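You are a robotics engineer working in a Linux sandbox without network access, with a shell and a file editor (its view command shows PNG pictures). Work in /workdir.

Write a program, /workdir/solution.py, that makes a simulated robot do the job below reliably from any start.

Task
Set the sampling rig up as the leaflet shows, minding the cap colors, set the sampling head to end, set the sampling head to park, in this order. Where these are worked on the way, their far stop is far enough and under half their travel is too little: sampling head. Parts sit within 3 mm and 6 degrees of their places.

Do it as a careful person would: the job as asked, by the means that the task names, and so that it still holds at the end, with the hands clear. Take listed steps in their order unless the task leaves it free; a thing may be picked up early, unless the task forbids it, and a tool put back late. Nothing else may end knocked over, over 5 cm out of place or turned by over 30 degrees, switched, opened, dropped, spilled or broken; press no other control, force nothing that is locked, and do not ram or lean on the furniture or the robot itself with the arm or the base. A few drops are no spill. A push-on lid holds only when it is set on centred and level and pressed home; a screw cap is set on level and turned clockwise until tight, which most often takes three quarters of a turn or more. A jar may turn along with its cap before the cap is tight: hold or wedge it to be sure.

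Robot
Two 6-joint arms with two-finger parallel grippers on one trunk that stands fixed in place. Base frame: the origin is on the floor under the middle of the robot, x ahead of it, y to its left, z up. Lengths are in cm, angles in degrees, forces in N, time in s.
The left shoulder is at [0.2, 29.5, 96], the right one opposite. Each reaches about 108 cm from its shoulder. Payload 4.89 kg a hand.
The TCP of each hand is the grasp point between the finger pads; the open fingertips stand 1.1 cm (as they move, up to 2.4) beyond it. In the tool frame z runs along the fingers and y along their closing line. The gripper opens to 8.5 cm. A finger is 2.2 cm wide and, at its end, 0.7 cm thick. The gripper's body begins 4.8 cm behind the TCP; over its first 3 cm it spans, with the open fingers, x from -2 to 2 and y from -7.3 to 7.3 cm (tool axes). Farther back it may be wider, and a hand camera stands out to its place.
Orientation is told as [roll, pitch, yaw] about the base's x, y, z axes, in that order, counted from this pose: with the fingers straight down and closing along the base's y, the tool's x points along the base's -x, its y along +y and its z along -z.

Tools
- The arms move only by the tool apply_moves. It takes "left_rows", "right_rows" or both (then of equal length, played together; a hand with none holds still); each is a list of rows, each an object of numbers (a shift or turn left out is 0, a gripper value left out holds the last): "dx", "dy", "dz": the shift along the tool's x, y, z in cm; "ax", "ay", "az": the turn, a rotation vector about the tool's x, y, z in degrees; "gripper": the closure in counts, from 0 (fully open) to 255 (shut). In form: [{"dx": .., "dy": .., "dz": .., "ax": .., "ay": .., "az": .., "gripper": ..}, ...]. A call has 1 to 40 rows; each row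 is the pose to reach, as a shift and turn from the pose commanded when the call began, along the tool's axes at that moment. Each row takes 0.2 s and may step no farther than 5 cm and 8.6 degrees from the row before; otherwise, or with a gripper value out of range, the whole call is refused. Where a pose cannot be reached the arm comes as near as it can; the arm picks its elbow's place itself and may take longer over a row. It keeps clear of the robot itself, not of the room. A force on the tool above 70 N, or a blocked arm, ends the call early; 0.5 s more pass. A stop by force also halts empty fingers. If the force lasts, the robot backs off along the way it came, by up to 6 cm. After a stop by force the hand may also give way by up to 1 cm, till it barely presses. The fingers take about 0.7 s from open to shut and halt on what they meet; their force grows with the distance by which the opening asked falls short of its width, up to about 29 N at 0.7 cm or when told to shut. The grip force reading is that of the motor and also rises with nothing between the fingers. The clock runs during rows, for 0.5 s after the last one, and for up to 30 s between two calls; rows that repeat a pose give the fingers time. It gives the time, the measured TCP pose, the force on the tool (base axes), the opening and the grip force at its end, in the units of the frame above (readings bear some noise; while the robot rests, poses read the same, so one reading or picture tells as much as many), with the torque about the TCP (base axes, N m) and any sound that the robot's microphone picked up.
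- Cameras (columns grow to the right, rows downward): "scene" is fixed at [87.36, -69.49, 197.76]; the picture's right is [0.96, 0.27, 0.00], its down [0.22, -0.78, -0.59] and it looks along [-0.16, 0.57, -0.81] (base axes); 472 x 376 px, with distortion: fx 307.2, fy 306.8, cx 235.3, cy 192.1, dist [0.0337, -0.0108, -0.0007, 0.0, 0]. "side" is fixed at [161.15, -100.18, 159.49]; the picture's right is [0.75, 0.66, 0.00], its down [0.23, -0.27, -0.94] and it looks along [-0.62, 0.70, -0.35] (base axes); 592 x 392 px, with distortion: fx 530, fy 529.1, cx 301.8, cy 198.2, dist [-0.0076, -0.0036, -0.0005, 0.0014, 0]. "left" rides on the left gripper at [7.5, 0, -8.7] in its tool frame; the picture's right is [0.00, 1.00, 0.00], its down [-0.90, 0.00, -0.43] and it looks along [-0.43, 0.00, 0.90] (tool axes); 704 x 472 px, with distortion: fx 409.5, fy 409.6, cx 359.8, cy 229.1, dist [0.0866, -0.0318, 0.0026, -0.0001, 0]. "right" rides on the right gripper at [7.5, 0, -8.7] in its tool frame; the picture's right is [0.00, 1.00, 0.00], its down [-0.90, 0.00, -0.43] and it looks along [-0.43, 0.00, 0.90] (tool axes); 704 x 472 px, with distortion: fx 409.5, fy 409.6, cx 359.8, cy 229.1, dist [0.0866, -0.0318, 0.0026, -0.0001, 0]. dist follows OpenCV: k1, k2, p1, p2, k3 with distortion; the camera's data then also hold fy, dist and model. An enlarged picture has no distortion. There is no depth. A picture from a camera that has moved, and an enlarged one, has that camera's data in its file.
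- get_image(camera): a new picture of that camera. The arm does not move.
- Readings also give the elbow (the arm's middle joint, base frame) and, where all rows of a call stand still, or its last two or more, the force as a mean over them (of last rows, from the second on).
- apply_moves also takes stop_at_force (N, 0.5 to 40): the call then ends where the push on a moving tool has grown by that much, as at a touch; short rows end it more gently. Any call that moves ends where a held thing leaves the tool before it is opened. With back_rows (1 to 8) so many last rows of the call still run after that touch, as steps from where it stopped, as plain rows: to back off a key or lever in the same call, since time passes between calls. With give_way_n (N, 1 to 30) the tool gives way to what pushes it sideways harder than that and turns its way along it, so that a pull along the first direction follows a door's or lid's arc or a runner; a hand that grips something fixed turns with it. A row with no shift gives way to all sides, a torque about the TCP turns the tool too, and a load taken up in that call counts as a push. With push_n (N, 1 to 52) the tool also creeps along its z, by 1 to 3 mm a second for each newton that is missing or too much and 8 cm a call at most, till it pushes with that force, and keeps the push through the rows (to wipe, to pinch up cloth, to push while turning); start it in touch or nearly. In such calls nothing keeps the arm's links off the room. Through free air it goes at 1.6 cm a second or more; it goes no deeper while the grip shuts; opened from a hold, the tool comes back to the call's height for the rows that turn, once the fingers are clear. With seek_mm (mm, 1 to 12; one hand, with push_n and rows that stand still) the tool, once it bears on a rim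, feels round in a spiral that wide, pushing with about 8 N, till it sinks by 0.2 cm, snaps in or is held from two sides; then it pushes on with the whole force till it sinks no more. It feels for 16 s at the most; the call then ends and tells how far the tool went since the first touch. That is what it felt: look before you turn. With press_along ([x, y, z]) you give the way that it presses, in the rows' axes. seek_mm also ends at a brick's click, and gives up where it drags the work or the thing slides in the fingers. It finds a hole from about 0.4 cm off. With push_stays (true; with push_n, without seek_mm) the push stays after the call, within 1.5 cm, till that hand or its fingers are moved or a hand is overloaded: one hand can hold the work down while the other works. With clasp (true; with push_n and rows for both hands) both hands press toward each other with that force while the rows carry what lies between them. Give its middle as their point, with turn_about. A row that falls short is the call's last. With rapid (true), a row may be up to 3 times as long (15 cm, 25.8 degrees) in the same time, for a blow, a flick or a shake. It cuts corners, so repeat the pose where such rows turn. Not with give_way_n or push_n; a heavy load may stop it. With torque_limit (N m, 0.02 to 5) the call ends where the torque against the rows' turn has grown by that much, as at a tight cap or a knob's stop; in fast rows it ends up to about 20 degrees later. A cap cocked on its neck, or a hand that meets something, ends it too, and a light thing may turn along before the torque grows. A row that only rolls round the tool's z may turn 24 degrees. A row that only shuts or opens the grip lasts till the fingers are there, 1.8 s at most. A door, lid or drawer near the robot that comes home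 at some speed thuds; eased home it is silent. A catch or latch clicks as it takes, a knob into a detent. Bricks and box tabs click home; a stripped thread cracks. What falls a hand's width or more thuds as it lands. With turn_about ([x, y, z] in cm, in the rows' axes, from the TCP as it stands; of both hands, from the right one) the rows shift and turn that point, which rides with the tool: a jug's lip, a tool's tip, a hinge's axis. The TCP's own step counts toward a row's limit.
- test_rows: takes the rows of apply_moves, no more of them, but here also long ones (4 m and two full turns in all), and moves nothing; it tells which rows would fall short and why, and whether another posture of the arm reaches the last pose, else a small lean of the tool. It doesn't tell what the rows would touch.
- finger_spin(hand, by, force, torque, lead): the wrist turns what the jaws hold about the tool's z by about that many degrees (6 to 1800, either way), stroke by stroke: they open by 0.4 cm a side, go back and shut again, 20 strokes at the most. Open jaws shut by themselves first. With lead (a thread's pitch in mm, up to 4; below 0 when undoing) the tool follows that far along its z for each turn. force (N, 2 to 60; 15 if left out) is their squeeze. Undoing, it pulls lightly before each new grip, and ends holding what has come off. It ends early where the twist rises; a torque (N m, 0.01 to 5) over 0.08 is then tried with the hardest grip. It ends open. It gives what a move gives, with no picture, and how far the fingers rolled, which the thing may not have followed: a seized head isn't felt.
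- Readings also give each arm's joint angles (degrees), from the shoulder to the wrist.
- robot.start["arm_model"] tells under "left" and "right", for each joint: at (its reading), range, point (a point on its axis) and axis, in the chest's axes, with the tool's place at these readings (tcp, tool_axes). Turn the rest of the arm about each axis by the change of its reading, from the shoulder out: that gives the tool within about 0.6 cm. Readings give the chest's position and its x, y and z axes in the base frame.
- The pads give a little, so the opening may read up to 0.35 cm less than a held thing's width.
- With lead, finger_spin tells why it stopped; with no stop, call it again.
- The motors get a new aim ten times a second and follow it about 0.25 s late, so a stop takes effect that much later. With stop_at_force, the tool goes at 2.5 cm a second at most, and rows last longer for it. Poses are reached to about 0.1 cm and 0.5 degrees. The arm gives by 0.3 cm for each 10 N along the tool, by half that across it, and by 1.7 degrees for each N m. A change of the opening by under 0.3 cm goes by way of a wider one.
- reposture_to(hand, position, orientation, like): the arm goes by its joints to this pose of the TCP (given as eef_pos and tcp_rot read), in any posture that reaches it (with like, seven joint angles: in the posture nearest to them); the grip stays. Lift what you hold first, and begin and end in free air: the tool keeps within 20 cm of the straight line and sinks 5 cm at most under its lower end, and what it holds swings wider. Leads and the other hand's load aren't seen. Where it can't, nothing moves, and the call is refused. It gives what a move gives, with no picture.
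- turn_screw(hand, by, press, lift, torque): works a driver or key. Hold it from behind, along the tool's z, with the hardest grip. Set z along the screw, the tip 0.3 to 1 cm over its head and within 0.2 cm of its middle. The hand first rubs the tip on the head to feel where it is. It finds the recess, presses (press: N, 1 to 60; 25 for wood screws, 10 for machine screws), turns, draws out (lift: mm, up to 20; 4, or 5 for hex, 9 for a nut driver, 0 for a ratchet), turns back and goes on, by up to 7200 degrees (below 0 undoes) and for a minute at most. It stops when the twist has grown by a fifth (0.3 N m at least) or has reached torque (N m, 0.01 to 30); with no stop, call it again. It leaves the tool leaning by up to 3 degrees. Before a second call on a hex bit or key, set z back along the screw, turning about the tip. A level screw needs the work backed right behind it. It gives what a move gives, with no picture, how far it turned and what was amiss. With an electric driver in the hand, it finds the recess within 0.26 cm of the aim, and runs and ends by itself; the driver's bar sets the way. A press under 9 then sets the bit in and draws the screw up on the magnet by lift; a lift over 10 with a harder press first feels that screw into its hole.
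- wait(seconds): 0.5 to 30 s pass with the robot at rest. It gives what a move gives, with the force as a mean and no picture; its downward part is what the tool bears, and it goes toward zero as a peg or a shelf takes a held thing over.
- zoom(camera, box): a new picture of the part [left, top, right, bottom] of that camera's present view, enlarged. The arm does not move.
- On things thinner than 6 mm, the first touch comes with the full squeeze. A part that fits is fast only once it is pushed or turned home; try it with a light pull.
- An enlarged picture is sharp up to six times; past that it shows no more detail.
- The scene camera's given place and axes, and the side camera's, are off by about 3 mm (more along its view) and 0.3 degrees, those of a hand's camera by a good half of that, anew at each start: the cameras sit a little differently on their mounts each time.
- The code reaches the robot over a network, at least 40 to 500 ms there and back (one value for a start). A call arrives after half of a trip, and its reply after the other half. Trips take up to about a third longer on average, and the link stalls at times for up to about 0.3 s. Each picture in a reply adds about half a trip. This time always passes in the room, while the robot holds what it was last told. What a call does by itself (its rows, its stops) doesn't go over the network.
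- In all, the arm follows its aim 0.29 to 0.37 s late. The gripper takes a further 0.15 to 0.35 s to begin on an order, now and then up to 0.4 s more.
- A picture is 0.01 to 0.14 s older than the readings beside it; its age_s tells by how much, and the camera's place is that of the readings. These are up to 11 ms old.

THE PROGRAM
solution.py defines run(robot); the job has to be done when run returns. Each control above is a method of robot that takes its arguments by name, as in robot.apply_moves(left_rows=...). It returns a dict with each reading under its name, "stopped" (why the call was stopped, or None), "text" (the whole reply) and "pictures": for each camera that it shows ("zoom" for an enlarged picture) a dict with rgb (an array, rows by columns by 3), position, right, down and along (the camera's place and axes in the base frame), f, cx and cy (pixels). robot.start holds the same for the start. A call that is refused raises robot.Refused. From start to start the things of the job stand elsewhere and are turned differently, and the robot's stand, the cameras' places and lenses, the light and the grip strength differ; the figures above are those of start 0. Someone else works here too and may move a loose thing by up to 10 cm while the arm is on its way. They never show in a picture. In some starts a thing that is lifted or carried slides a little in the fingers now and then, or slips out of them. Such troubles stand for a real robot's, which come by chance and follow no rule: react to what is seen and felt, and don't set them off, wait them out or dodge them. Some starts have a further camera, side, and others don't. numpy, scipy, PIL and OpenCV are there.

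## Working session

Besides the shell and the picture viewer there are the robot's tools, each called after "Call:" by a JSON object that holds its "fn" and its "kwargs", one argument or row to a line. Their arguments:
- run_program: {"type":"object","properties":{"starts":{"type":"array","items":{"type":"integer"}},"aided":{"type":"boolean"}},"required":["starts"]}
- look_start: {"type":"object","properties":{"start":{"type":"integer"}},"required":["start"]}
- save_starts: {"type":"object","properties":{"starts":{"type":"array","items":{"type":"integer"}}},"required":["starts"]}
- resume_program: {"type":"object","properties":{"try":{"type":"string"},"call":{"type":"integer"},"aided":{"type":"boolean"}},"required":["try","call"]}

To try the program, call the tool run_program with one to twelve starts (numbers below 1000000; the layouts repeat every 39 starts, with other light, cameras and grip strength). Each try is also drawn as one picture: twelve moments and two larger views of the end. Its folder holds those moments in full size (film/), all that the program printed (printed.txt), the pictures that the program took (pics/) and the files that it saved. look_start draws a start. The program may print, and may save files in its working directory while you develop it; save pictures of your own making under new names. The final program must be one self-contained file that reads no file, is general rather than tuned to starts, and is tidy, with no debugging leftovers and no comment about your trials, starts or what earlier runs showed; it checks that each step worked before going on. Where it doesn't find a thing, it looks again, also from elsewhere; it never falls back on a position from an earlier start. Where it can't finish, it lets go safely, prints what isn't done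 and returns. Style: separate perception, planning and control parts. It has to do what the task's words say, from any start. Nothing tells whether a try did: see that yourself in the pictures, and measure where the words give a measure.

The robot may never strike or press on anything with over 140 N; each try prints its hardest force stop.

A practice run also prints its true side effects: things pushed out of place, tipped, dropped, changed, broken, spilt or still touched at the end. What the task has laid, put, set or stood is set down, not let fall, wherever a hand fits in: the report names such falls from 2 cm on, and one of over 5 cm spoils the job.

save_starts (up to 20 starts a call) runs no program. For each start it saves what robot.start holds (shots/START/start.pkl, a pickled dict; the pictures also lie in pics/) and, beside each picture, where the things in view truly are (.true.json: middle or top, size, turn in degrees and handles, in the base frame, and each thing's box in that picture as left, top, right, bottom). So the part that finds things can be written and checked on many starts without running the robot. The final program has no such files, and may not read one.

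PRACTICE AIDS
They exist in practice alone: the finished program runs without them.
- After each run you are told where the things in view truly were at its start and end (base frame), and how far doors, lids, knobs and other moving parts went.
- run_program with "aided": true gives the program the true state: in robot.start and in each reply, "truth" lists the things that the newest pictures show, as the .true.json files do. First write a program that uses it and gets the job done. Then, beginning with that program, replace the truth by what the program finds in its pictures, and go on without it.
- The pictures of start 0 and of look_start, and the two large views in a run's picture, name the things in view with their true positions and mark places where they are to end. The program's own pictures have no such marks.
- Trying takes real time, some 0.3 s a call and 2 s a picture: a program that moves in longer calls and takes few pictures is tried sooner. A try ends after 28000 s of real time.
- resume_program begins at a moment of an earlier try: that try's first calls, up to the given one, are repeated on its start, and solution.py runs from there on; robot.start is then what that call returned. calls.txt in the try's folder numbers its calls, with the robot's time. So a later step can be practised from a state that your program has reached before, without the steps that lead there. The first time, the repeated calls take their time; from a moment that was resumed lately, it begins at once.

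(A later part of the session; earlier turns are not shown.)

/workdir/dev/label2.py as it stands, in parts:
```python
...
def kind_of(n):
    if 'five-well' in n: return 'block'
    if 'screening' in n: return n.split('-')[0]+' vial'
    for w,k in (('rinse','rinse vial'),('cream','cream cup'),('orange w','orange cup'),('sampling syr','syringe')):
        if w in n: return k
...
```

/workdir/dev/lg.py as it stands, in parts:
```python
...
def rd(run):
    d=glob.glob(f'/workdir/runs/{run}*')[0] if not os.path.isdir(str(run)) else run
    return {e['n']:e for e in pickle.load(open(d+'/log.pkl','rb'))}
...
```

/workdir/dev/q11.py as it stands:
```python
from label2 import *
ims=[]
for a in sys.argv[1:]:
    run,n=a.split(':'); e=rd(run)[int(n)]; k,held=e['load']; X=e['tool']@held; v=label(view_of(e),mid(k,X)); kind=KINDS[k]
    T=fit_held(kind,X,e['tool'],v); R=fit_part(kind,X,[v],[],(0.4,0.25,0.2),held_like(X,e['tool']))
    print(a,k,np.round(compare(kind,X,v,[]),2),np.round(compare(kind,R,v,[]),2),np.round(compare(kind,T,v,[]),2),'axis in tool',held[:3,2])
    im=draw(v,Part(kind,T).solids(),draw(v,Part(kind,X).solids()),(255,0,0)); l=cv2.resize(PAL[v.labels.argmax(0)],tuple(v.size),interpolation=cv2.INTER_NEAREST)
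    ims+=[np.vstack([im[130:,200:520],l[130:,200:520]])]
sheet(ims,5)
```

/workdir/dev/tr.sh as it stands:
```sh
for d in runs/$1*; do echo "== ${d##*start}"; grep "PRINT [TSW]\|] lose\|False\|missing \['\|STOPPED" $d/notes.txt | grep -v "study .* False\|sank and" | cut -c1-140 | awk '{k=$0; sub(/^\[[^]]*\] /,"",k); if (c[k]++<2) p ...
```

Call:
{"fn": "run_program", "kwargs": {
  "starts": [119,151,186,165,166,169,173,174,178,158,190,160],
  "aided": true
}}

```text
start 119: the program ran to its end; ended at 946 s after 346 calls; force stops 0; side effects: none; picture: runs/022_start119/film.png
truly, at the start (base frame, cm): sampling rig stage middle [59.5, 2.5, 99.4], turned -90.0 degrees; five-well block middle [50.7, -31.7, 92.6], turned -90.0 degrees; green-capped screening vial middle [61.2, -50.1, 93.0], turned 173.0 degrees; white-capped screening vial middle [59.5, -53.5, 93.0], turned 79.0 degrees; yellow-capped screening vial middle [70.7, -41.2, 93.0], turned -84.0 degrees; red-capped screening vial middle [58.3, -26.8, 93.6], turned 25.0 degrees; blue-capped screening vial middle [65.5, -51.3, 93.0], turned 50.0 degrees; black-capped rinse vial middle [60.8, -38.8, 94.4], turned 108.0 degrees; black-capped rinse vial middle [70.7, -32.1, 92.1], turned -77.0 degrees; cream wash cup middle [55.1, -45.6, 93.4], turned 115.0 degrees; orange waste cup middle [65.9, -47.7, 92.3], turned -86.0 degrees; sampling syringe middle [64.1, -43.3, 97.8], turned -90.0 degrees; sampling head middle [60.2, 18.7, 106.9], slid to 0.0 (shut 0.0, open 32.4)
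truly, at the end (base frame, cm): sampling rig stage middle [59.5, 2.5, 99.4], turned -90.0 degrees; five-well block middle [55.5, -9.3, 93.4], turned -90.0 degrees; green-capped screening vial middle [55.5, -12.3, 95.0], turned -137.0 degrees; white-capped screening vial middle [55.5, -9.3, 95.0], turned 129.0 degrees; yellow-capped screening vial middle [55.6, -15.1, 95.0], turned -75.0 degrees; red-capped screening vial middle [55.5, -6.4, 95.0], turned 85.0 degrees; blue-capped screening vial middle [55.5, -3.5, 95.0], turned -39.0 degrees; black-capped rinse vial middle [60.7, 15.9, 108.8], turned -131.0 degrees; black-capped rinse vial middle [60.7, 21.5, 108.8], turned -37.0 degrees; cream wash cup middle [55.6, 7.5, 94.2], turned 164.0 degrees; orange waste cup middle [55.5, 2.7, 94.2], turned 119.0 degrees; sampling syringe middle [55.5, 18.7, 104.7], turned 48.0 degrees; sampling head middle [60.2, 18.7, 106.9], slid to 0.0 (shut 0.0, open 32.4)
truly, parts that move: sampling head slides from 0 (shut) to 324 (open) mm: 0 at the start, 0 to 324 on the way, 0 at the end; stir knob turns from 0 (shut) to 270 (open) degrees: 0 at the start, 0 to 0 on the way, 0 at the end; hotplate power switch turns from -12 (shut) to 12 (open) degrees: 12 at the start, 12 to 12 on the way, 12 at the end
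Done: the rig is set up, and its head has been at END and is back at PARK.
346 calls 110 pictures 169 s cpu 1811 s real

start 151: the program ran to its end; ended at 1292 s after 459 calls; force stops 0; side effects: none; picture: runs/022_start151/film.png
truly, at the start (base frame, cm): sampling rig stage middle [64.5, 12.5, 99.4], turned -90.0 degrees; five-well block middle [55.7, -21.7, 92.6], turned -90.0 degrees; green-capped screening vial middle [51.3, -10.7, 93.0], turned 144.0 degrees; white-capped screening vial middle [56.4, -33.4, 93.6], turned -160.0 degrees; yellow-capped screening vial middle [74.7, -13.5, 93.0], turned 2.0 degrees; red-capped screening vial middle [63.4, -40.2, 93.0], turned 110.0 degrees; blue-capped screening vial middle [67.6, -40.9, 93.0], turned 80.0 degrees; black-capped rinse vial middle [75.8, -25.9, 92.1], turned -89.0 degrees; black-capped rinse vial middle [74.6, -30.9, 93.8], turned 173.0 degrees; cream wash cup middle [63.4, -35.1, 93.4], turned 55.0 degrees; orange waste cup middle [70.9, -37.6, 92.3], turned -86.0 degrees; sampling syringe middle [69.1, -33.3, 97.8], turned -90.0 degrees; sampling head middle [65.2, 28.7, 106.9], slid to 0.0 (shut 0.0, open 32.4)
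truly, at the end (base frame, cm): sampling rig stage middle [64.5, 12.5, 99.4], turned -90.0 degrees; five-well block middle [60.5, 0.6, 93.4], turned -90.0 degrees; green-capped screening vial middle [60.5, -2.3, 95.0], turned -156.0 degrees; white-capped screening vial middle [60.4, 0.6, 95.0], turned -100.0 degrees; yellow-capped screening vial middle [60.5, -5.2, 95.0], turned -169.0 degrees; red-capped screening vial middle [60.4, 3.5, 95.0], turned 165.0 degrees; blue-capped screening vial middle [60.5, 6.4, 95.0], turned 60.0 degrees; black-capped rinse vial middle [65.7, 31.5, 108.8], turned -108.0 degrees; black-capped rinse vial middle [65.7, 25.9, 108.8], turned 103.0 degrees; cream wash cup middle [60.5, 17.5, 94.2], turned 44.0 degrees; orange waste cup middle [60.5, 12.6, 94.2], turned 108.0 degrees; sampling syringe middle [60.5, 28.7, 104.7], turned 30.0 degrees; sampling head middle [65.2, 28.7, 106.9], slid to 0.0 (shut 0.0, open 32.4)
truly, parts that move: sampling head slides from 0 (shut) to 324 (open) mm: 0 at the start, 0 to 324 on the way, 0 at the end; stir knob turns from 0 (shut) to 270 (open) degrees: 0 at the start, 0 to 0 on the way, 0 at the end; hotplate power switch turns from -12 (shut) to 12 (open) degrees: 12 at the start, 12 to 12 on the way, 12 at the end
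Done: the rig is set up, and its head has been at END and is back at PARK.
459 calls 146 pictures 221 s cpu 2332 s real

start 186: the program ran to its end; ended at 937 s after 344 calls; force stops 0; side effects: none; picture: runs/022_start186/film.png
truly, at the start (base frame, cm): sampling rig stage middle [64.5, 2.5, 99.4], turned -90.0 degrees; five-well block middle [75.3, -31.1, 92.3], turned -96.0 degrees; green-capped screening vial middle [51.7, -18.2, 93.0], turned 102.0 degrees; white-capped screening vial middle [51.6, -42.7, 93.0], turned -16.0 degrees; yellow-capped screening vial middle [53.1, -29.9, 93.6], turned -171.0 degrees; red-capped screening vial middle [51.7, -11.1, 93.0], turned 12.0 degrees; blue-capped screening vial middle [62.7, -51.5, 93.0], turned -178.0 degrees; black-capped rinse vial middle [51.8, -50.1, 93.8], turned 47.0 degrees; black-capped rinse vial middle [66.8, -51.1, 93.8], turned 79.0 degrees; cream wash cup middle [57.2, -34.3, 93.4], turned 94.0 degrees; orange waste cup middle [65.1, -31.5, 93.4], turned -23.0 degrees; sampling syringe middle [69.1, -43.3, 97.8], turned -90.0 degrees; sampling head middle [65.2, 18.7, 106.9], slid to 0.0 (shut 0.0, open 32.4)
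truly, at the end (base frame, cm): sampling rig stage middle [64.5, 2.5, 99.4], turned -90.0 degrees; five-well block middle [60.5, -9.4, 93.4], turned 90.0 degrees; green-capped screening vial middle [60.5, -12.3, 95.0], turned 162.0 degrees; white-capped screening vial middle [60.5, -9.4, 95.0], turned 44.0 degrees; yellow-capped screening vial middle [60.6, -15.2, 95.0], turned -112.0 degrees; red-capped screening vial middle [60.5, -6.5, 95.0], turned 71.0 degrees; blue-capped screening vial middle [60.5, -3.5, 95.0], turned -177.0 degrees; black-capped rinse vial middle [65.7, 21.5, 108.8], turned -91.0 degrees; black-capped rinse vial middle [65.7, 15.9, 108.8], turned 149.0 degrees; cream wash cup middle [60.5, 7.4, 94.2], turned 135.0 degrees; orange waste cup middle [60.5, 2.6, 94.2], turned 27.0 degrees; sampling syringe middle [60.5, 18.7, 104.7], turned 21.0 degrees; sampling head middle [65.2, 18.7, 106.9], slid to -0.0 (shut 0.0, open 32.4)
truly, parts that move: sampling head slides from 0 (shut) to 324 (open) mm: 0 at the start, 0 to 324 on the way, -0 at the end; stir knob turns from 0 (shut) to 270 (open) degrees: 0 at the start, 0 to 0 on the way, 0 at the end; hotplate power switch turns from -12 (shut) to 12 (open) degrees: 12 at the start, 12 to 12 on the way, 12 at the end
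Done: the rig is set up, and its head has been at END and is back at PARK.
344 calls 108 pictures 136 s cpu 1765 s real

start 165: the program ran to its end; ended at 1001 s after 357 calls; force stops 0; side effects: none; picture: runs/022_start165/film.png
truly, at the start (base frame, cm): sampling rig stage middle [69.5, 17.5, 99.4], turned -90.0 degrees; five-well block middle [61.9, -16.4, 92.6], turned -91.0 degrees; green-capped screening vial middle [71.2, -18.4, 93.6], turned 108.0 degrees; white-capped screening vial middle [56.3, -38.6, 93.0], turned -5.0 degrees; yellow-capped screening vial middle [55.4, -12.9, 93.0], turned 31.0 degrees; red-capped screening vial middle [56.3, 4.9, 93.0], turned 161.0 degrees; blue-capped screening vial middle [60.0, -38.4, 93.0], turned 152.0 degrees; black-capped rinse vial middle [55.8, -1.8, 93.8], turned -153.0 degrees; black-capped rinse vial middle [66.4, -29.5, 94.4], turned -84.0 degrees; cream wash cup middle [68.2, -35.1, 92.8], turned 146.0 degrees; orange waste cup middle [76.1, -35.0, 92.8], turned -61.0 degrees; sampling syringe middle [75.2, -28.2, 97.8], turned -91.0 degrees; sampling head middle [70.2, 33.7, 106.9], slid to 0.0 (shut 0.0, open 32.4)
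truly, at the end (base frame, cm): sampling rig stage middle [69.5, 17.5, 99.4], turned -90.0 degrees; five-well block middle [65.5, 5.7, 93.4], turned 90.0 degrees; green-capped screening vial middle [65.5, 2.8, 95.0], turned 168.0 degrees; white-capped screening vial middle [65.5, 5.7, 95.0], turned 51.0 degrees; yellow-capped screening vial middle [65.5, -0.1, 95.0], turned 91.0 degrees; red-capped screening vial middle [65.5, 8.6, 95.0], turned -139.0 degrees; blue-capped screening vial middle [65.5, 11.5, 95.0], turned 142.0 degrees; black-capped rinse vial middle [70.7, 36.5, 108.8], turned -133.0 degrees; black-capped rinse vial middle [70.7, 30.9, 108.8], turned -174.0 degrees; cream wash cup middle [65.4, 22.5, 94.2], turned 116.0 degrees; orange waste cup middle [65.5, 17.7, 94.2], turned -133.0 degrees; sampling syringe middle [65.5, 33.7, 104.7], turned -43.0 degrees; sampling head middle [70.2, 33.7, 106.9], slid to 0.01 (shut 0.0, open 32.4)
truly, parts that move: sampling head slides from 0 (shut) to 324 (open) mm: 0 at the start, 0 to 324 on the way, 0.1 at the end; stir knob turns from 0 (shut) to 270 (open) degrees: 0 at the start, 0 to 0 on the way, 0 at the end; hotplate power switch turns from -12 (shut) to 12 (open) degrees: 12 at the start, 12 to 12 on the way, 12 at the end
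Done: the rig is set up, and its head has been at END and is back at PARK.
357 calls 110 pictures 138 s cpu 1773 s real

start 166: the program ran to its end; ended at 949 s after 348 calls; force stops 0; side effects: none; picture: runs/022_start166/film.png
truly, at the start (base frame, cm): sampling rig stage middle [69.5, 12.5, 99.4], turned -90.0 degrees; five-well block middle [79.8, -31.1, 92.4], turned -96.0 degrees; green-capped screening vial middle [69.0, -29.3, 93.6], turned 163.0 degrees; white-capped screening vial middle [69.9, -19.9, 93.6], turned 28.0 degrees; yellow-capped screening vial middle [70.1, -14.9, 93.6], turned 39.0 degrees; red-capped screening vial middle [57.9, -38.7, 93.0], turned -175.0 degrees; blue-capped screening vial middle [62.0, -15.0, 93.6], turned -179.0 degrees; black-capped rinse vial middle [71.5, -40.2, 93.8], turned -122.0 degrees; black-capped rinse vial middle [55.8, -20.2, 93.8], turned 79.0 degrees; cream wash cup middle [62.4, -43.7, 92.8], turned 0.0 degrees; orange waste cup middle [55.9, -30.4, 93.1], turned -86.0 degrees; sampling syringe middle [74.1, -33.3, 97.8], turned -90.0 degrees; sampling head middle [70.2, 28.7, 106.9], slid to 0.0 (shut 0.0, open 32.4)
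truly, at the end (base frame, cm): sampling rig stage middle [69.5, 12.5, 99.4], turned -90.0 degrees; five-well block middle [65.5, 0.6, 93.4], turned -90.0 degrees; green-capped screening vial middle [65.4, -2.3, 95.0], turned -135.0 degrees; white-capped screening vial middle [65.4, 0.6, 95.0], turned 88.0 degrees; yellow-capped screening vial middle [65.5, -5.2, 95.0], turned 97.0 degrees; red-capped screening vial middle [65.5, 3.5, 95.0], turned -112.0 degrees; blue-capped screening vial middle [65.5, 6.4, 95.0], turned -179.0 degrees; black-capped rinse vial middle [70.8, 25.9, 108.8], turned -154.0 degrees; black-capped rinse vial middle [70.7, 31.5, 108.8], turned 100.0 degrees; cream wash cup middle [65.5, 17.4, 94.2], turned 25.0 degrees; orange waste cup middle [65.5, 12.6, 94.2], turned 159.0 degrees; sampling syringe middle [65.5, 28.7, 104.7], turned -150.0 degrees; sampling head middle [70.2, 28.7, 106.9], slid to 0.0 (shut 0.0, open 32.4)
truly, parts that move: sampling head slides from 0 (shut) to 324 (open) mm: 0 at the start, 0 to 324 on the way, 0 at the end; stir knob turns from 0 (shut) to 270 (open) degrees: 0 at the start, 0 to 0 on the way, 0 at the end; hotplate power switch turns from -12 (shut) to 12 (open) degrees: 12 at the start, 12 to 12 on the way, 12 at the end
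Done: the rig is set up, and its head has been at END and is back at PARK.
348 calls 108 pictures 140 s cpu 1784 s real

start 169: the program ran to its end; ended at 981 s after 356 calls; force stops 0; side effects: none; picture: runs/022_start169/film.png
truly, at the start (base frame, cm): sampling rig stage middle [64.5, 22.5, 99.4], turned -90.0 degrees; five-well block middle [55.7, -11.7, 92.6], turned -90.0 degrees; green-capped screening vial middle [75.5, -11.0, 93.0], turned 57.0 degrees; white-capped screening vial middle [65.2, -17.2, 93.6], turned 20.0 degrees; yellow-capped screening vial middle [51.8, 5.3, 93.0], turned -23.0 degrees; red-capped screening vial middle [51.8, 13.5, 93.0], turned -5.0 degrees; blue-capped screening vial middle [65.0, -32.7, 93.0], turned 104.0 degrees; black-capped rinse vial middle [68.9, -31.3, 93.8], turned 1.0 degrees; black-capped rinse vial middle [75.0, -21.8, 93.8], turned 52.0 degrees; cream wash cup middle [52.6, -24.9, 93.4], turned -63.0 degrees; orange waste cup middle [75.1, -34.1, 93.0], turned 104.0 degrees; sampling syringe middle [69.1, -23.3, 97.8], turned -90.0 degrees; sampling head middle [65.2, 38.7, 106.9], slid to 0.0 (shut 0.0, open 32.4)
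truly, at the end (base frame, cm): sampling rig stage middle [64.5, 22.5, 99.4], turned -90.0 degrees; five-well block middle [60.5, 10.6, 93.4], turned -90.0 degrees; green-capped screening vial middle [60.6, 7.7, 95.0], turned 117.0 degrees; white-capped screening vial middle [60.5, 10.6, 95.0], turned 80.0 degrees; yellow-capped screening vial middle [60.5, 4.8, 95.0], turned 36.0 degrees; red-capped screening vial middle [60.5, 13.5, 95.0], turned 54.0 degrees; blue-capped screening vial middle [60.5, 16.5, 95.0], turned 104.0 degrees; black-capped rinse vial middle [65.7, 35.9, 108.8], turned -89.0 degrees; black-capped rinse vial middle [65.7, 41.4, 108.8], turned 43.0 degrees; cream wash cup middle [60.6, 27.5, 94.2], turned -24.0 degrees; orange waste cup middle [60.6, 22.7, 94.2], turned -47.0 degrees; sampling syringe middle [60.5, 38.6, 104.7], turned -40.0 degrees; sampling head middle [65.2, 38.7, 106.9], slid to -0.0 (shut 0.0, open 32.4)
truly, parts that move: sampling head slides from 0 (shut) to 324 (open) mm: 0 at the start, 0 to 324 on the way, -0 at the end; stir knob turns from 0 (shut) to 270 (open) degrees: 0 at the start, 0 to 0 on the way, 0 at the end; hotplate power switch turns from -12 (shut) to 12 (open) degrees: 12 at the start, 12 to 12 on the way, 12 at the end
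Done: the rig is set up, and its head has been at END and is back at PARK.
356 calls 115 pictures 154 s cpu 1788 s real

start 173: the program ran to its end; ended at 921 s after 347 calls; force stops 0; side effects: none; picture: runs/022_start173/film.png
truly, at the start (base frame, cm): sampling rig stage middle [59.5, 22.5, 99.4], turned -90.0 degrees; five-well block middle [50.7, -11.7, 92.6], turned -90.0 degrees; green-capped screening vial middle [47.1, -28.8, 93.0], turned 176.0 degrees; white-capped screening vial middle [54.9, -24.2, 93.6], turned -16.0 degrees; yellow-capped screening vial middle [45.5, -7.0, 93.0], turned -151.0 degrees; red-capped screening vial middle [64.4, -33.0, 93.0], turned -103.0 degrees; blue-capped screening vial middle [69.9, -24.5, 91.4], turned -88.0 degrees; black-capped rinse vial middle [45.7, 7.6, 93.8], turned 113.0 degrees; black-capped rinse vial middle [70.7, -14.1, 93.8], turned -28.0 degrees; cream wash cup middle [55.1, -32.2, 92.8], turned -1.0 degrees; orange waste cup middle [70.6, -31.7, 92.8], turned 49.0 degrees; sampling syringe middle [64.1, -23.3, 97.8], turned -90.0 degrees; sampling head middle [60.2, 38.7, 106.9], slid to 0.0 (shut 0.0, open 32.4)
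truly, at the end (base frame, cm): sampling rig stage middle [59.5, 22.5, 99.4], turned -90.0 degrees; five-well block middle [55.5, 10.7, 93.4], turned -90.0 degrees; green-capped screening vial middle [55.6, 7.8, 95.0], turned -124.0 degrees; white-capped screening vial middle [55.6, 10.7, 95.0], turned 44.0 degrees; yellow-capped screening vial middle [55.5, 4.9, 95.0], turned -91.0 degrees; red-capped screening vial middle [55.6, 13.6, 95.0], turned -42.0 degrees; blue-capped screening vial middle [55.6, 16.5, 95.0], turned -104.0 degrees; black-capped rinse vial middle [60.7, 35.9, 108.8], turned -173.0 degrees; black-capped rinse vial middle [60.7, 41.5, 108.8], turned 72.0 degrees; cream wash cup middle [55.5, 27.5, 94.2], turned -30.0 degrees; orange waste cup middle [55.5, 22.7, 94.2], turned 148.0 degrees; sampling syringe middle [55.5, 38.7, 104.7], turned -79.0 degrees; sampling head middle [60.2, 38.7, 106.9], slid to -0.0 (shut 0.0, open 32.4)
truly, parts that move: sampling head slides from 0 (shut) to 324 (open) mm: 0 at the start, 0 to 324 on the way, -0 at the end; stir knob turns from 0 (shut) to 270 (open) degrees: 0 at the start, 0 to 0 on the way, 0 at the end; hotplate power switch turns from -12 (shut) to 12 (open) degrees: 12 at the start, 12 to 12 on the way, 12 at the end
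Done: the rig is set up, and its head has been at END and is back at PARK.
347 calls 108 pictures 146 s cpu 1760 s real

start 174: the program ran to its end; ended at 949 s after 354 calls; force stops 0; side effects: none; picture: runs/022_start174/film.png
truly, at the start (base frame, cm): sampling rig stage middle [54.5, 17.5, 99.4], turned -90.0 degrees; five-well block middle [45.7, -16.7, 92.6], turned -90.0 degrees; green-capped screening vial middle [64.4, -15.5, 93.0], turned -105.0 degrees; white-capped screening vial middle [40.9, 10.9, 93.0], turned 176.0 degrees; yellow-capped screening vial middle [62.4, -31.9, 93.0], turned 131.0 degrees; red-capped screening vial middle [42.6, -37.2, 93.0], turned -86.0 degrees; blue-capped screening vial middle [65.3, -8.9, 93.0], turned 169.0 degrees; black-capped rinse vial middle [41.1, -28.6, 93.8], turned 159.0 degrees; black-capped rinse vial middle [50.3, -37.8, 93.8], turned -141.0 degrees; cream wash cup middle [54.0, -32.6, 93.1], turned 102.0 degrees; orange waste cup middle [60.8, -36.4, 92.8], turned 176.0 degrees; sampling syringe middle [59.1, -28.3, 97.8], turned -90.0 degrees; sampling head middle [55.2, 33.7, 106.9], slid to 0.0 (shut 0.0, open 32.4)
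truly, at the end (base frame, cm): sampling rig stage middle [54.5, 17.5, 99.4], turned -90.0 degrees; five-well block middle [50.5, 5.6, 93.4], turned 90.0 degrees; green-capped screening vial middle [50.5, 2.8, 95.0], turned -42.0 degrees; white-capped screening vial middle [50.5, 5.7, 95.0], turned -125.0 degrees; yellow-capped screening vial middle [50.5, -0.2, 95.0], turned -99.0 degrees; red-capped screening vial middle [50.5, 8.5, 95.0], turned -26.0 degrees; blue-capped screening vial middle [50.5, 11.4, 95.0], turned 129.0 degrees; black-capped rinse vial middle [55.7, 30.9, 108.8], turned -161.0 degrees; black-capped rinse vial middle [55.7, 36.5, 108.8], turned 119.0 degrees; cream wash cup middle [50.6, 22.5, 94.2], turned -128.0 degrees; orange waste cup middle [50.5, 17.7, 94.2], turned -174.0 degrees; sampling syringe middle [50.5, 33.7, 104.7], turned -80.0 degrees; sampling head middle [55.2, 33.7, 106.9], slid to -0.0 (shut 0.0, open 32.4)
truly, parts that move: sampling head slides from 0 (shut) to 324 (open) mm: 0 at the start, 0 to 324 on the way, -0 at the end; stir knob turns from 0 (shut) to 270 (open) degrees: 0 at the start, 0 to 0 on the way, 0 at the end; hotplate power switch turns from -12 (shut) to 12 (open) degrees: 12 at the start, 12 to 12 on the way, 12 at the end
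Done: the rig is set up, and its head has been at END and is back at PARK.
354 calls 110 pictures 141 s cpu 1721 s real

start 178: the program ran to its end; ended at 1208 s after 387 calls; force stops 0; side effects: none; picture: runs/022_start178/film.png
truly, at the start (base frame, cm): sampling rig stage middle [54.5, 17.5, 99.4], turned -90.0 degrees; five-well block middle [45.7, -16.7, 92.6], turned -90.0 degrees; green-capped screening vial middle [58.9, -19.4, 93.6], turned -176.0 degrees; white-capped screening vial middle [65.3, -8.4, 91.4], turned 90.0 degrees; yellow-capped screening vial middle [55.9, -19.9, 93.6], turned -38.0 degrees; red-capped screening vial middle [41.7, 5.2, 93.0], turned 53.0 degrees; blue-capped screening vial middle [51.3, -39.3, 93.0], turned -167.0 degrees; black-capped rinse vial middle [54.6, -29.6, 94.4], turned -96.0 degrees; black-capped rinse vial middle [46.0, -37.0, 93.8], turned -44.0 degrees; cream wash cup middle [45.9, -28.4, 93.4], turned -90.0 degrees; orange waste cup middle [57.0, -36.2, 92.8], turned -55.0 degrees; sampling syringe middle [59.1, -28.3, 97.8], turned -90.0 degrees; sampling head middle [55.2, 33.7, 106.9], slid to 0.0 (shut 0.0, open 32.4)
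truly, at the end (base frame, cm): sampling rig stage middle [54.5, 17.5, 99.4], turned -90.0 degrees; five-well block middle [50.5, 5.7, 93.4], turned -90.0 degrees; green-capped screening vial middle [50.5, 2.8, 95.0], turned -116.0 degrees; white-capped screening vial middle [50.5, 5.7, 95.0], turned -15.0 degrees; yellow-capped screening vial middle [50.5, -0.1, 95.0], turned 22.0 degrees; red-capped screening vial middle [50.4, 8.6, 95.0], turned 125.0 degrees; blue-capped screening vial middle [50.4, 11.5, 95.0], turned -167.0 degrees; black-capped rinse vial middle [55.7, 36.5, 108.8], turned -107.0 degrees; black-capped rinse vial middle [55.7, 30.9, 108.8], turned 66.0 degrees; cream wash cup middle [50.5, 22.4, 94.2], turned -50.0 degrees; orange waste cup middle [50.5, 17.7, 94.2], turned -55.0 degrees; sampling syringe middle [50.5, 33.7, 104.7], turned -68.0 degrees; sampling head middle [55.2, 33.7, 106.9], slid to 0.0 (shut 0.0, open 32.4); rig leaflet middle [55.0, 63.5, 104.0], turned -90.0 degrees
truly, parts that move: sampling head slides from 0 (shut) to 324 (open) mm: 0 at the start, 0 to 324 on the way, 0 at the end; stir knob turns from 0 (shut) to 270 (open) degrees: 0 at the start, 0 to 0 on the way, 0 at the end; heat knob turns from 0 (shut) to 270 (open) degrees: 0 at the start, 0 to 0 on the way, 0 at the end; hotplate power switch turns from -12 (shut) to 12 (open) degrees: 12 at the start, 12 to 12 on the way, 12 at the end
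Done: the rig is set up, and its head has been at END and is back at PARK.
387 calls 117 pictures 181 s cpu 2122 s real

start 158: the program ran to its end; ended at 1103 s after 350 calls; force stops 0; side effects: none; picture: runs/022_start158/film.png
truly, at the start (base frame, cm): sampling rig stage middle [59.5, 2.5, 99.4], turned -90.0 degrees; five-well block middle [50.7, -31.7, 92.6], turned -90.0 degrees; green-capped screening vial middle [61.2, -50.1, 93.0], turned 173.0 degrees; white-capped screening vial middle [59.5, -53.5, 93.0], turned 79.0 degrees; yellow-capped screening vial middle [70.7, -41.2, 93.0], turned -84.0 degrees; red-capped screening vial middle [58.3, -26.8, 93.6], turned 25.0 degrees; blue-capped screening vial middle [65.5, -51.3, 93.0], turned 50.0 degrees; black-capped rinse vial middle [60.8, -38.8, 94.4], turned 108.0 degrees; black-capped rinse vial middle [70.7, -32.1, 92.1], turned -77.0 degrees; cream wash cup middle [55.1, -45.6, 93.4], turned 115.0 degrees; orange waste cup middle [65.8, -47.7, 92.3], turned -86.0 degrees; sampling syringe middle [64.1, -43.3, 97.8], turned -90.0 degrees; sampling head middle [60.2, 18.7, 106.9], slid to 0.0 (shut 0.0, open 32.4)
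truly, at the end (base frame, cm): sampling rig stage middle [59.5, 2.5, 99.4], turned -90.0 degrees; five-well block middle [55.5, -9.3, 93.4], turned -90.0 degrees; green-capped screening vial middle [55.6, -12.1, 95.0], turned -137.0 degrees; white-capped screening vial middle [55.5, -9.3, 95.0], turned 128.0 degrees; yellow-capped screening vial middle [55.5, -15.1, 95.0], turned -75.0 degrees; red-capped screening vial middle [55.5, -6.4, 95.0], turned 88.0 degrees; blue-capped screening vial middle [55.5, -3.5, 95.0], turned -20.0 degrees; black-capped rinse vial middle [60.7, 15.9, 108.8], turned 148.0 degrees; black-capped rinse vial middle [60.7, 21.5, 108.8], turned -38.0 degrees; cream wash cup middle [55.5, 7.5, 94.2], turned 163.0 degrees; orange waste cup middle [55.5, 2.7, 94.2], turned 127.0 degrees; sampling syringe middle [55.5, 18.7, 104.7], turned 26.0 degrees; sampling head middle [60.2, 18.7, 106.9], slid to -0.0 (shut 0.0, open 32.4)
truly, parts that move: sampling head slides from 0 (shut) to 324 (open) mm: 0 at the start, 0 to 324 on the way, -0 at the end; stir knob turns from 0 (shut) to 270 (open) degrees: 0 at the start, 0 to 0 on the way, 0 at the end
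Done: the rig is set up, and its head has been at END and is back at PARK.
350 calls 110 pictures 170 s cpu 1947 s real

start 190: the program ran to its end; ended at 1092 s after 377 calls; force stops 0; side effects: none; picture: runs/022_start190/film.png
truly, at the start (base frame, cm): sampling rig stage middle [64.5, 12.5, 99.4], turned -90.0 degrees; five-well block middle [55.7, -21.7, 92.6], turned -90.0 degrees; green-capped screening vial middle [51.3, -10.7, 93.0], turned 144.0 degrees; white-capped screening vial middle [56.4, -33.4, 93.6], turned -160.0 degrees; yellow-capped screening vial middle [74.7, -13.5, 93.0], turned 2.0 degrees; red-capped screening vial middle [63.4, -40.2, 93.0], turned 110.0 degrees; blue-capped screening vial middle [67.6, -40.9, 93.0], turned 80.0 degrees; black-capped rinse vial middle [75.8, -25.9, 92.1], turned -89.0 degrees; black-capped rinse vial middle [74.6, -30.9, 93.8], turned 173.0 degrees; cream wash cup middle [63.4, -35.1, 93.4], turned 55.0 degrees; orange waste cup middle [70.9, -37.6, 92.3], turned -86.0 degrees; sampling syringe middle [69.1, -33.3, 97.8], turned -90.0 degrees; sampling head middle [65.2, 28.7, 106.9], slid to 0.0 (shut 0.0, open 32.4)
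truly, at the end (base frame, cm): sampling rig stage middle [64.5, 12.5, 99.4], turned -90.0 degrees; five-well block middle [60.4, 0.6, 93.4], turned -90.0 degrees; green-capped screening vial middle [60.5, -2.3, 95.0], turned -153.0 degrees; white-capped screening vial middle [60.4, 0.6, 95.0], turned -100.0 degrees; yellow-capped screening vial middle [60.4, -5.2, 95.0], turned -168.0 degrees; red-capped screening vial middle [60.5, 3.5, 95.0], turned 170.0 degrees; blue-capped screening vial middle [60.5, 6.4, 95.0], turned 59.0 degrees; black-capped rinse vial middle [65.7, 31.5, 108.8], turned -107.0 degrees; black-capped rinse vial middle [65.7, 25.9, 108.8], turned 102.0 degrees; cream wash cup middle [60.5, 17.4, 94.2], turned 36.0 degrees; orange waste cup middle [60.4, 12.6, 94.2], turned 131.0 degrees; sampling syringe middle [60.5, 28.7, 104.7], turned 0.0 degrees; sampling head middle [65.2, 28.7, 106.9], slid to -0.0 (shut 0.0, open 32.4)
truly, parts that move: sampling head slides from 0 (shut) to 324 (open) mm: 0 at the start, 0 to 324 on the way, -0 at the end; stir knob turns from 0 (shut) to 270 (open) degrees: 0 at the start, 0 to 0 on the way, 0 at the end; hotplate power switch turns from -12 (shut) to 12 (open) degrees: 12 at the start, 12 to 12 on the way, 12 at the end
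Done: the rig is set up, and its head has been at END and is back at PARK.
377 calls 116 pictures 176 s cpu 1971 s real

start 160: the program ran to its end; ended at 989 s after 382 calls; force stops 0; side effects: none; picture: runs/022_start160/film.png
truly, at the start (base frame, cm): sampling rig stage middle [43.8, 61.5, 99.4], turned -45.0 degrees; five-well block middle [61.8, 31.1, 92.6], turned -45.0 degrees; green-capped screening vial middle [79.7, 25.0, 91.4], turned -130.0 degrees; white-capped screening vial middle [78.6, 15.9, 93.0], turned 130.0 degrees; yellow-capped screening vial middle [73.5, 26.2, 93.6], turned 72.0 degrees; red-capped screening vial middle [75.1, 18.2, 93.0], turned 74.0 degrees; blue-capped screening vial middle [39.7, 46.9, 93.0], turned -86.0 degrees; black-capped rinse vial middle [72.8, 49.3, 92.1], turned -42.0 degrees; black-capped rinse vial middle [79.4, 41.5, 93.8], turned -55.0 degrees; cream wash cup middle [72.6, 32.5, 93.4], turned 134.0 degrees; orange waste cup middle [84.5, 27.4, 92.8], turned -40.0 degrees; sampling syringe middle [79.5, 32.4, 97.8], turned -45.0 degrees; sampling head middle [32.9, 73.5, 106.9], slid to 0.0 (shut 0.0, open 32.4)
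truly, at the end (base frame, cm): sampling rig stage middle [43.8, 61.5, 99.4], turned -45.0 degrees; five-well block middle [49.3, 50.4, 93.4], turned -45.0 degrees; green-capped screening vial middle [51.4, 48.3, 95.0], turned 40.0 degrees; white-capped screening vial middle [49.3, 50.4, 95.0], turned -165.0 degrees; yellow-capped screening vial middle [53.4, 46.3, 95.0], turned 137.0 degrees; red-capped screening vial middle [47.2, 52.5, 95.0], turned 139.0 degrees; blue-capped screening vial middle [45.2, 54.5, 95.0], turned -91.0 degrees; black-capped rinse vial middle [31.3, 75.8, 108.8], turned -163.0 degrees; black-capped rinse vial middle [35.2, 71.8, 108.8], turned 10.0 degrees; cream wash cup middle [37.4, 62.3, 94.2], turned 169.0 degrees; orange waste cup middle [40.8, 58.8, 94.2], turned -25.0 degrees; sampling syringe middle [29.5, 70.1, 104.7], turned -86.0 degrees; sampling head middle [32.9, 73.5, 106.9], slid to -0.0 (shut 0.0, open 32.4); rig leaflet middle [11.6, 94.4, 104.0], turned -45.0 degrees
truly, parts that move: sampling head slides from 0 (shut) to 324 (open) mm: 0 at the start, 0 to 324 on the way, -0 at the end; stir knob turns from 0 (shut) to 270 (open) degrees: 0 at the start, 0 to 0 on the way, 0 at the end; hotplate power switch turns from -12 (shut) to 12 (open) degrees: 12 at the start, 12 to 12 on the way, 12 at the end
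Done: the rig is set up, and its head has been at END and is back at PARK.
382 calls 120 pictures 171 s cpu 1890 s real
```

```bash
cd /workdir; bash dev/tr.sh 022 8; cat > dev/endstate.py <<E
"""last true tilt of every part in a spy run"""
from label2 import *
for d in sorted(glob.glob(f'/workdir/runs/{sys.argv[1]}*')):
    E=[e for e in rd(d).values() if 'pic' in e][-14:]; last={}
    for e in E:
        for t in e['truth']:
            if kind_of(t['name']): last[kind_of(t['name']),tuple(np.round(np.array(t['centre'])/2))]=t['tilt']
    print(d[-3:],len({k[0] for k in last}),'kinds, worst tilt',max(last.values()),[k[0] for k,v in last.items() if v>3])
E
python3 dev/endstate.py 022
```

```text
== 119
== 151
== 158
== 160
== 165
== 166
== 169
[184 510s] lose orange cup [ 75.18 -34.6   90.79] err [ 0.08 -0.5  -2.21] tilt 139.3/10
== 173
== 174
== 178
[86 284s] PRINT Trying again: the white vial does not go in.
[92 302s] lower False off [-0.05 -0.01  0.98] F [ 0.4 -0.7  0.5]
[97 312s] lower False off [ 0.08 -0.04  0.98] F [ 0.6 -0.3  1. ]
[99 317s] PRINT Setting down again: the white vial does not go in.
[105 338s] lower False off [-0.02  0.02  0.96] F [-0.2 -0.2  0.5]
[110 349s] lower False off [-0.02 -0.08  0.99] F [ 0.1 -1.   0.8]
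[112 353s] PRINT Setting down again: the white vial does not go in.
== 186
== 190
[64 189s] STOPPED stopped in row 8 (left hand): the held thing left the tool; the commanded pose is now the measured one
[64 189s] PRINT Trying again: the left arm was held up on its way (stopped in row 8 (left hand): the held thing left the tool; the commanded
[65 190s] lose block [ 55.81 -21.73  92.3 ] err [ 0.01 -0.13 -0.3 ] tilt 0.1/0
119 10 kinds, worst tilt 0 []
151 10 kinds, worst tilt 0 []
158 10 kinds, worst tilt 0 []
160 10 kinds, worst tilt 0 []
165 10 kinds, worst tilt 0 []
166 10 kinds, worst tilt 0 []
169 10 kinds, worst tilt 0 []
173 10 kinds, worst tilt 0 []
174 10 kinds, worst tilt 0 []
178 10 kinds, worst tilt 0 []
186 10 kinds, worst tilt 0 []
190 10 kinds, worst tilt 0 []
```

```bash
cd /workdir; sed -n '/\[7[0-9] /,/\[15[0-9] /p' runs/022_start178/notes.txt | cut -c1-170 | head -40; python3 dev/lg.py 022_start178 m 80-120 | cut -c1-190; python3 dev/q11.py 022_start178:86 022_start178:90 022_start178:95 022_start178:103 022_start178:108
```

```text
[73 227s] inspect block block err [-0.05  0.03  0.01] tilt 0.0/0
[77 245s] next_move white vial [white vial] left tilts 1/1 to None cost 16.5 open 3.5
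[79 260s] confirm white vial True err [-0.06 -0.08  0.05] tilt 90.0/90
[82 270s] close_in gap 1.48 off [ 0.04  0.08 -0.06] F [-0.13  0.09 -0.03]
[86 284s] look_in_hand gap 1.48 err [ 0.25 -0.74  0.26] tilt 135.0/90
[86 284s] put_down raised the white vial does not go in
[86 284s] PRINT Trying again: the white vial does not go in.
[90 297s] look_in_hand gap 1.48 err [-0.14 -0.74 -0.4 ] tilt 90.0/45
[92 302s] lower False off [-0.05 -0.01  0.98] F [ 0.4 -0.7  0.5]
[95 307s] look_in_hand gap 1.48 err [-0.15 -0.74 -0.42] tilt 90.0/45
[97 312s] lower False off [ 0.08 -0.04  0.98] F [ 0.6 -0.3  1. ]
[99 317s] put_down raised the white vial does not go in
[99 317s] PRINT Setting down again: the white vial does not go in.
[103 333s] look_in_hand gap 1.48 err [ 0.4   0.69 -0.36] tilt 90.2/45
[105 338s] lower False off [-0.02  0.02  0.96] F [-0.2 -0.2  0.5]
[108 343s] look_in_hand gap 1.48 err [ 0.42  0.62 -0.37] tilt 90.2/45
[110 349s] lower False off [-0.02 -0.08  0.99] F [ 0.1 -1.   0.8]
[112 353s] put_down raised the white vial does not go in
[112 353s] PRINT Setting down again: the white vial does not go in.
[118 366s] release None
[122 378s] next_move white vial [white vial] right tilts 45/45 to well 3 cost 4.5 open 3.5
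[126 398s] confirm white vial True err [-0.09  0.01 -0.  ] tilt 87.0/90
[129 408s] close_in gap 1.46 off [0.07 0.08 0.07] F [ 0.05 -0.17 -0.03]
[133 420s] look_in_hand gap 1.46 err [-0.03  0.02  0.07] tilt 0.3/4
[136 430s] press_down [49.12  7.26 97.6 ] F [-0.01 -0.57  2.09]
[136 430s] lower True off [0.   0.02 0.02] F [-0.01 -0.57  2.09]
[139 435s] release well 3
[143 447s] next_move blue vial [blue vial] right tilts 0/0 to well 1 cost 0.5 open 3.5
[145 454s] confirm blue vial True err [ 0.06 -0.14  0.06] tilt 0.0/0
[148 463s] close_in gap 1.44 off [0.05 0.   0.12] F [-0.15  0.13  0.04]
[152 475s] look_in_hand gap 1.44 err [ 0.04 -0.06  0.07] tilt 0.1/0
80 apply_moves l 5 {} 264.3 [67.1, -8.46, 98.02] [0.2, 0.9, 0.2] F [0.5, -0.4, 0.1] [-0.01, -0.03, 0.01] g 3.5 0.1  
81 apply_moves l 13 {'stop_at_force': 6.0} 268.1 [67.07, -8.4, 93.35] [0.2, 0.9, 0.2] F [0.5, 0.0, 0.2] [-0.03, 0.01, -0.01] g 3.5 0.0  
82 apply_moves l 2 {} 270.1 [67.07, -8.4, 93.36] [0.2, 0.9, -0.3] F [-0.4, 0.3, -0.1] [-0.01, -0.01, -0.03] g 1.48 30.9  {'left_mean force': [-0.13, 0.09, -0.03]}
83 apply_moves l 8 {} 272.9 [66.99, -8.48, 97.47] [0.2, 0.9, -0.3] F [-0.6, 0.3, -0.8] [-0.01, 0.01, -0.01] g 1.48 30.6  
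84 apply_moves l 40 {} 282.4 [44.14, -17.28, 96.14] [-3.3, 0.8, 110.9] F [1.4, 0.2, -0.7] [0.03, -0.01, -0.03] g 1.48 30.9  
85 apply_moves l 3 {} 284.1 [44.13, -17.26, 95.18] [-3.3, 0.8, 110.9] F [0.0, 0.6, 0.0] [0.0, 0.01, -0.02] g 1.48 31.0  
86 pic look_in_hand
87 apply_moves l 2 {} 287.6 [44.13, -17.26, 95.19] [-3.3, 0.8, 110.9] F [-0.7, 0.6, -0.4] [-0.01, 0.01, -0.05] g 1.48 30.9  {'left_mean force': [0.11, -0.15, -0.2]}
88 apply_moves l 23 {'stop_at_force': 10.0} 294.3 [44.9, -11.7, 96.22] [6.2, -40.1, 82.7] F [1.4, 0.3, -0.7] [0.0, 0.0, 0.01] g 1.48 31.1  
89 apply_moves l 6 {} 296.6 [45.05, -11.1, 96.26] [9.0, -43.9, 78.4] F [0.3, 0.6, 0.1] [-0.03, 0.04, 0.01] g 1.48 30.8  
90 pic look_in_hand
91 apply_moves l 5 {} 300.6 [45.04, -11.09, 96.1] [9.0, -43.9, 78.4] F [0.2, 0.3, -0.1] [-0.03, 0.02, -0.03] g 1.48 30.6  
92 apply_moves l 18 {'stop_at_force': 3.0} 302.2 [44.98, -11.12, 95.99] [9.0, -43.9, 78.4] F [0.4, -0.7, 0.5] [-0.03, 0.03, 0.0] g 1.48 30.9 stopped in row 4 (left hand): the force on the to
93 apply_moves l 5 {} 304.4 [44.98, -11.12, 96.17] [9.0, -43.9, 78.4] F [0.3, -0.5, -0.9] [-0.04, 0.0, 0.0] g 1.48 31.0  
94 apply_moves l 5 {} 306.7 [45.04, -11.1, 96.14] [9.0, -43.9, 78.4] F [0.1, -0.5, -0.4] [0.05, -0.04, 0.0] g 1.48 30.6  
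95 pic look_in_hand
96 apply_moves l 5 {} 310.8 [45.19, -11.11, 96.07] [9.0, -43.9, 78.4] F [-0.8, -0.3, -0.6] [0.01, 0.01, 0.02] g 1.48 30.7  
97 apply_moves l 18 {'stop_at_force': 3.0} 312.5 [45.11, -11.15, 95.99] [8.9, -43.9, 78.5] F [0.6, -0.3, 1.0] [-0.01, -0.04, 0.03] g 1.48 31.0 stopped in row 4 (left hand): the force on the 
98 apply_moves l 5 {} 314.6 [45.12, -11.15, 96.08] [9.0, -43.9, 78.4] F [0.2, -0.6, -0.5] [-0.03, 0.03, -0.02] g 1.48 30.9  
99 apply_moves l 5 {} 316.9 [44.97, -11.08, 96.3] [9.0, -43.9, 78.4] F [-0.6, -0.4, -0.2] [-0.02, 0.01, 0.0] g 1.48 31.1  
100 apply_moves l 2 {} 318.5 [44.97, -11.08, 96.3] [9.0, -43.9, 78.4] F [-0.7, -0.1, -0.2] [-0.01, -0.03, 0.02] g 1.48 30.9  {'left_mean force': [0.07, 0.13, 0.19]}
101 apply_moves l 36 {} 327.9 [44.3, -19.05, 100.24] [-27.7, -0.7, -60.5] F [0.0, 0.3, -0.1] [0.0, 0.02, -0.02] g 1.48 31.0  
102 apply_moves l 19 {} 332.8 [45.01, -20.69, 96.21] [-4.9, -44.0, -117.9] F [-0.4, -0.4, -0.7] [0.02, 0.03, 0.01] g 1.48 31.0  
103 pic look_in_hand
104 apply_moves l 5 {} 336.9 [44.91, -20.75, 96.01] [-4.9, -44.0, -117.9] F [0.0, 1.5, -0.7] [0.01, 0.02, 0.02] g 1.48 30.5  
105 apply_moves l 18 {'stop_at_force': 3.0} 338.4 [44.92, -20.75, 95.99] [-4.9, -44.0, -117.9] F [-0.2, -0.2, 0.5] [-0.03, 0.0, 0.04] g 1.48 31.2 stopped in row 3 (left hand): the force on t
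106 apply_moves l 5 {} 340.5 [44.93, -20.76, 96.2] [-4.9, -44.0, -117.9] F [0.2, 0.0, 0.3] [-0.02, 0.03, 0.02] g 1.48 30.9  
107 apply_moves l 5 {} 342.9 [44.93, -20.76, 96.2] [-4.9, -44.0, -117.9] F [0.0, 0.4, -0.2] [0.02, 0.02, 0.01] g 1.48 30.5  
108 pic look_in_hand
109 apply_moves l 5 {} 347.0 [44.92, -20.85, 96.07] [-5.0, -44.5, -117.5] F [0.0, -0.2, 0.5] [-0.01, -0.02, 0.0] g 1.48 31.2  
110 apply_moves l 18 {'stop_at_force': 3.0} 348.6 [44.92, -20.85, 96.02] [-5.0, -44.5, -117.5] F [0.1, -1.0, 0.8] [0.0, -0.01, 0.0] g 1.48 30.5 stopped in row 3 (left hand): the force on the
111 apply_moves l 5 {} 350.7 [44.95, -20.84, 96.21] [-5.0, -44.5, -117.5] F [0.0, -0.2, -0.7] [0.02, -0.03, 0.0] g 1.48 30.6  
112 apply_moves l 5 {} 352.9 [44.97, -20.71, 96.27] [-4.5, -44.1, -117.8] F [-0.6, 0.3, -1.0] [-0.05, -0.01, 0.0] g 1.48 30.9  
113 apply_moves l 2 {} 354.4 [44.97, -20.71, 96.26] [-4.5, -44.1, -117.8] F [0.1, -0.5, 0.6] [0.01, -0.02, 0.0] g 1.48 30.6  {'left_mean force': [0.32, 0.5, -0.22]}
114 apply_moves l 10 {} 358.5 [45.1, -13.19, 96.91] [-4.5, -44.1, -117.8] F [0.5, -0.2, -0.6] [0.0, 0.02, 0.02] g 1.48 31.3  
115 apply_moves l 26 {'stop_at_force': 3.0} 361.1 [45.13, -13.1, 96.02] [-4.5, -44.1, -117.8] F [0.3, -0.8, 1.7] [0.0, -0.02, 0.02] g 1.48 30.6 stopped in row 8 (left hand): the force on the
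116 apply_moves l 2 {} 363.2 [45.17, -13.09, 96.11] [-4.5, -44.1, -117.8] F [-0.7, -0.2, 0.8] [-0.04, -0.02, 0.01] g 2.28 0.0  
117 apply_moves l 8 {} 365.9 [47.54, -9.7, 100.49] [-4.5, -44.1, -117.8] F [0.2, 0.4, 0.5] [0.01, 0.0, -0.05] g 2.28 0.0  
118 pic release
119 apply_moves l 14 {} 372.2 [41.75, -12.43, 103.31] [7.7, 3.6, -173.5] F [0.6, -0.2, -0.5] [0.04, 0.01, 0.01] g 2.28 0.2  
120 pic study
022_start178:86 white vial [0.26 6.48 0.96] [0.26 6.52 0.97] [0.33 4.22 1.  ] axis in tool [-1.    0.   -0.02]
022_start178:90 white vial [0.68 4.22 1.  ] [0.69 4.28 1.  ] [0.68 4.22 1.  ] axis in tool [-0.72  0.    0.7 ]
022_start178:95 white vial [0.67 4.22 1.  ] [0.67 4.28 1.  ] [0.67 4.22 1.  ] axis in tool [-0.72  0.    0.7 ]
022_start178:103 white vial [0.6  4.22 1.  ] [0.64 4.19 1.  ] [0.6  4.22 1.  ] axis in tool [-0.72  0.    0.7 ]
022_start178:108 white vial [0.59 4.2  1.  ] [0.65 4.18 1.  ] [0.59 4.2  1.  ] axis in tool [-0.72  0.    0.7 ]
```

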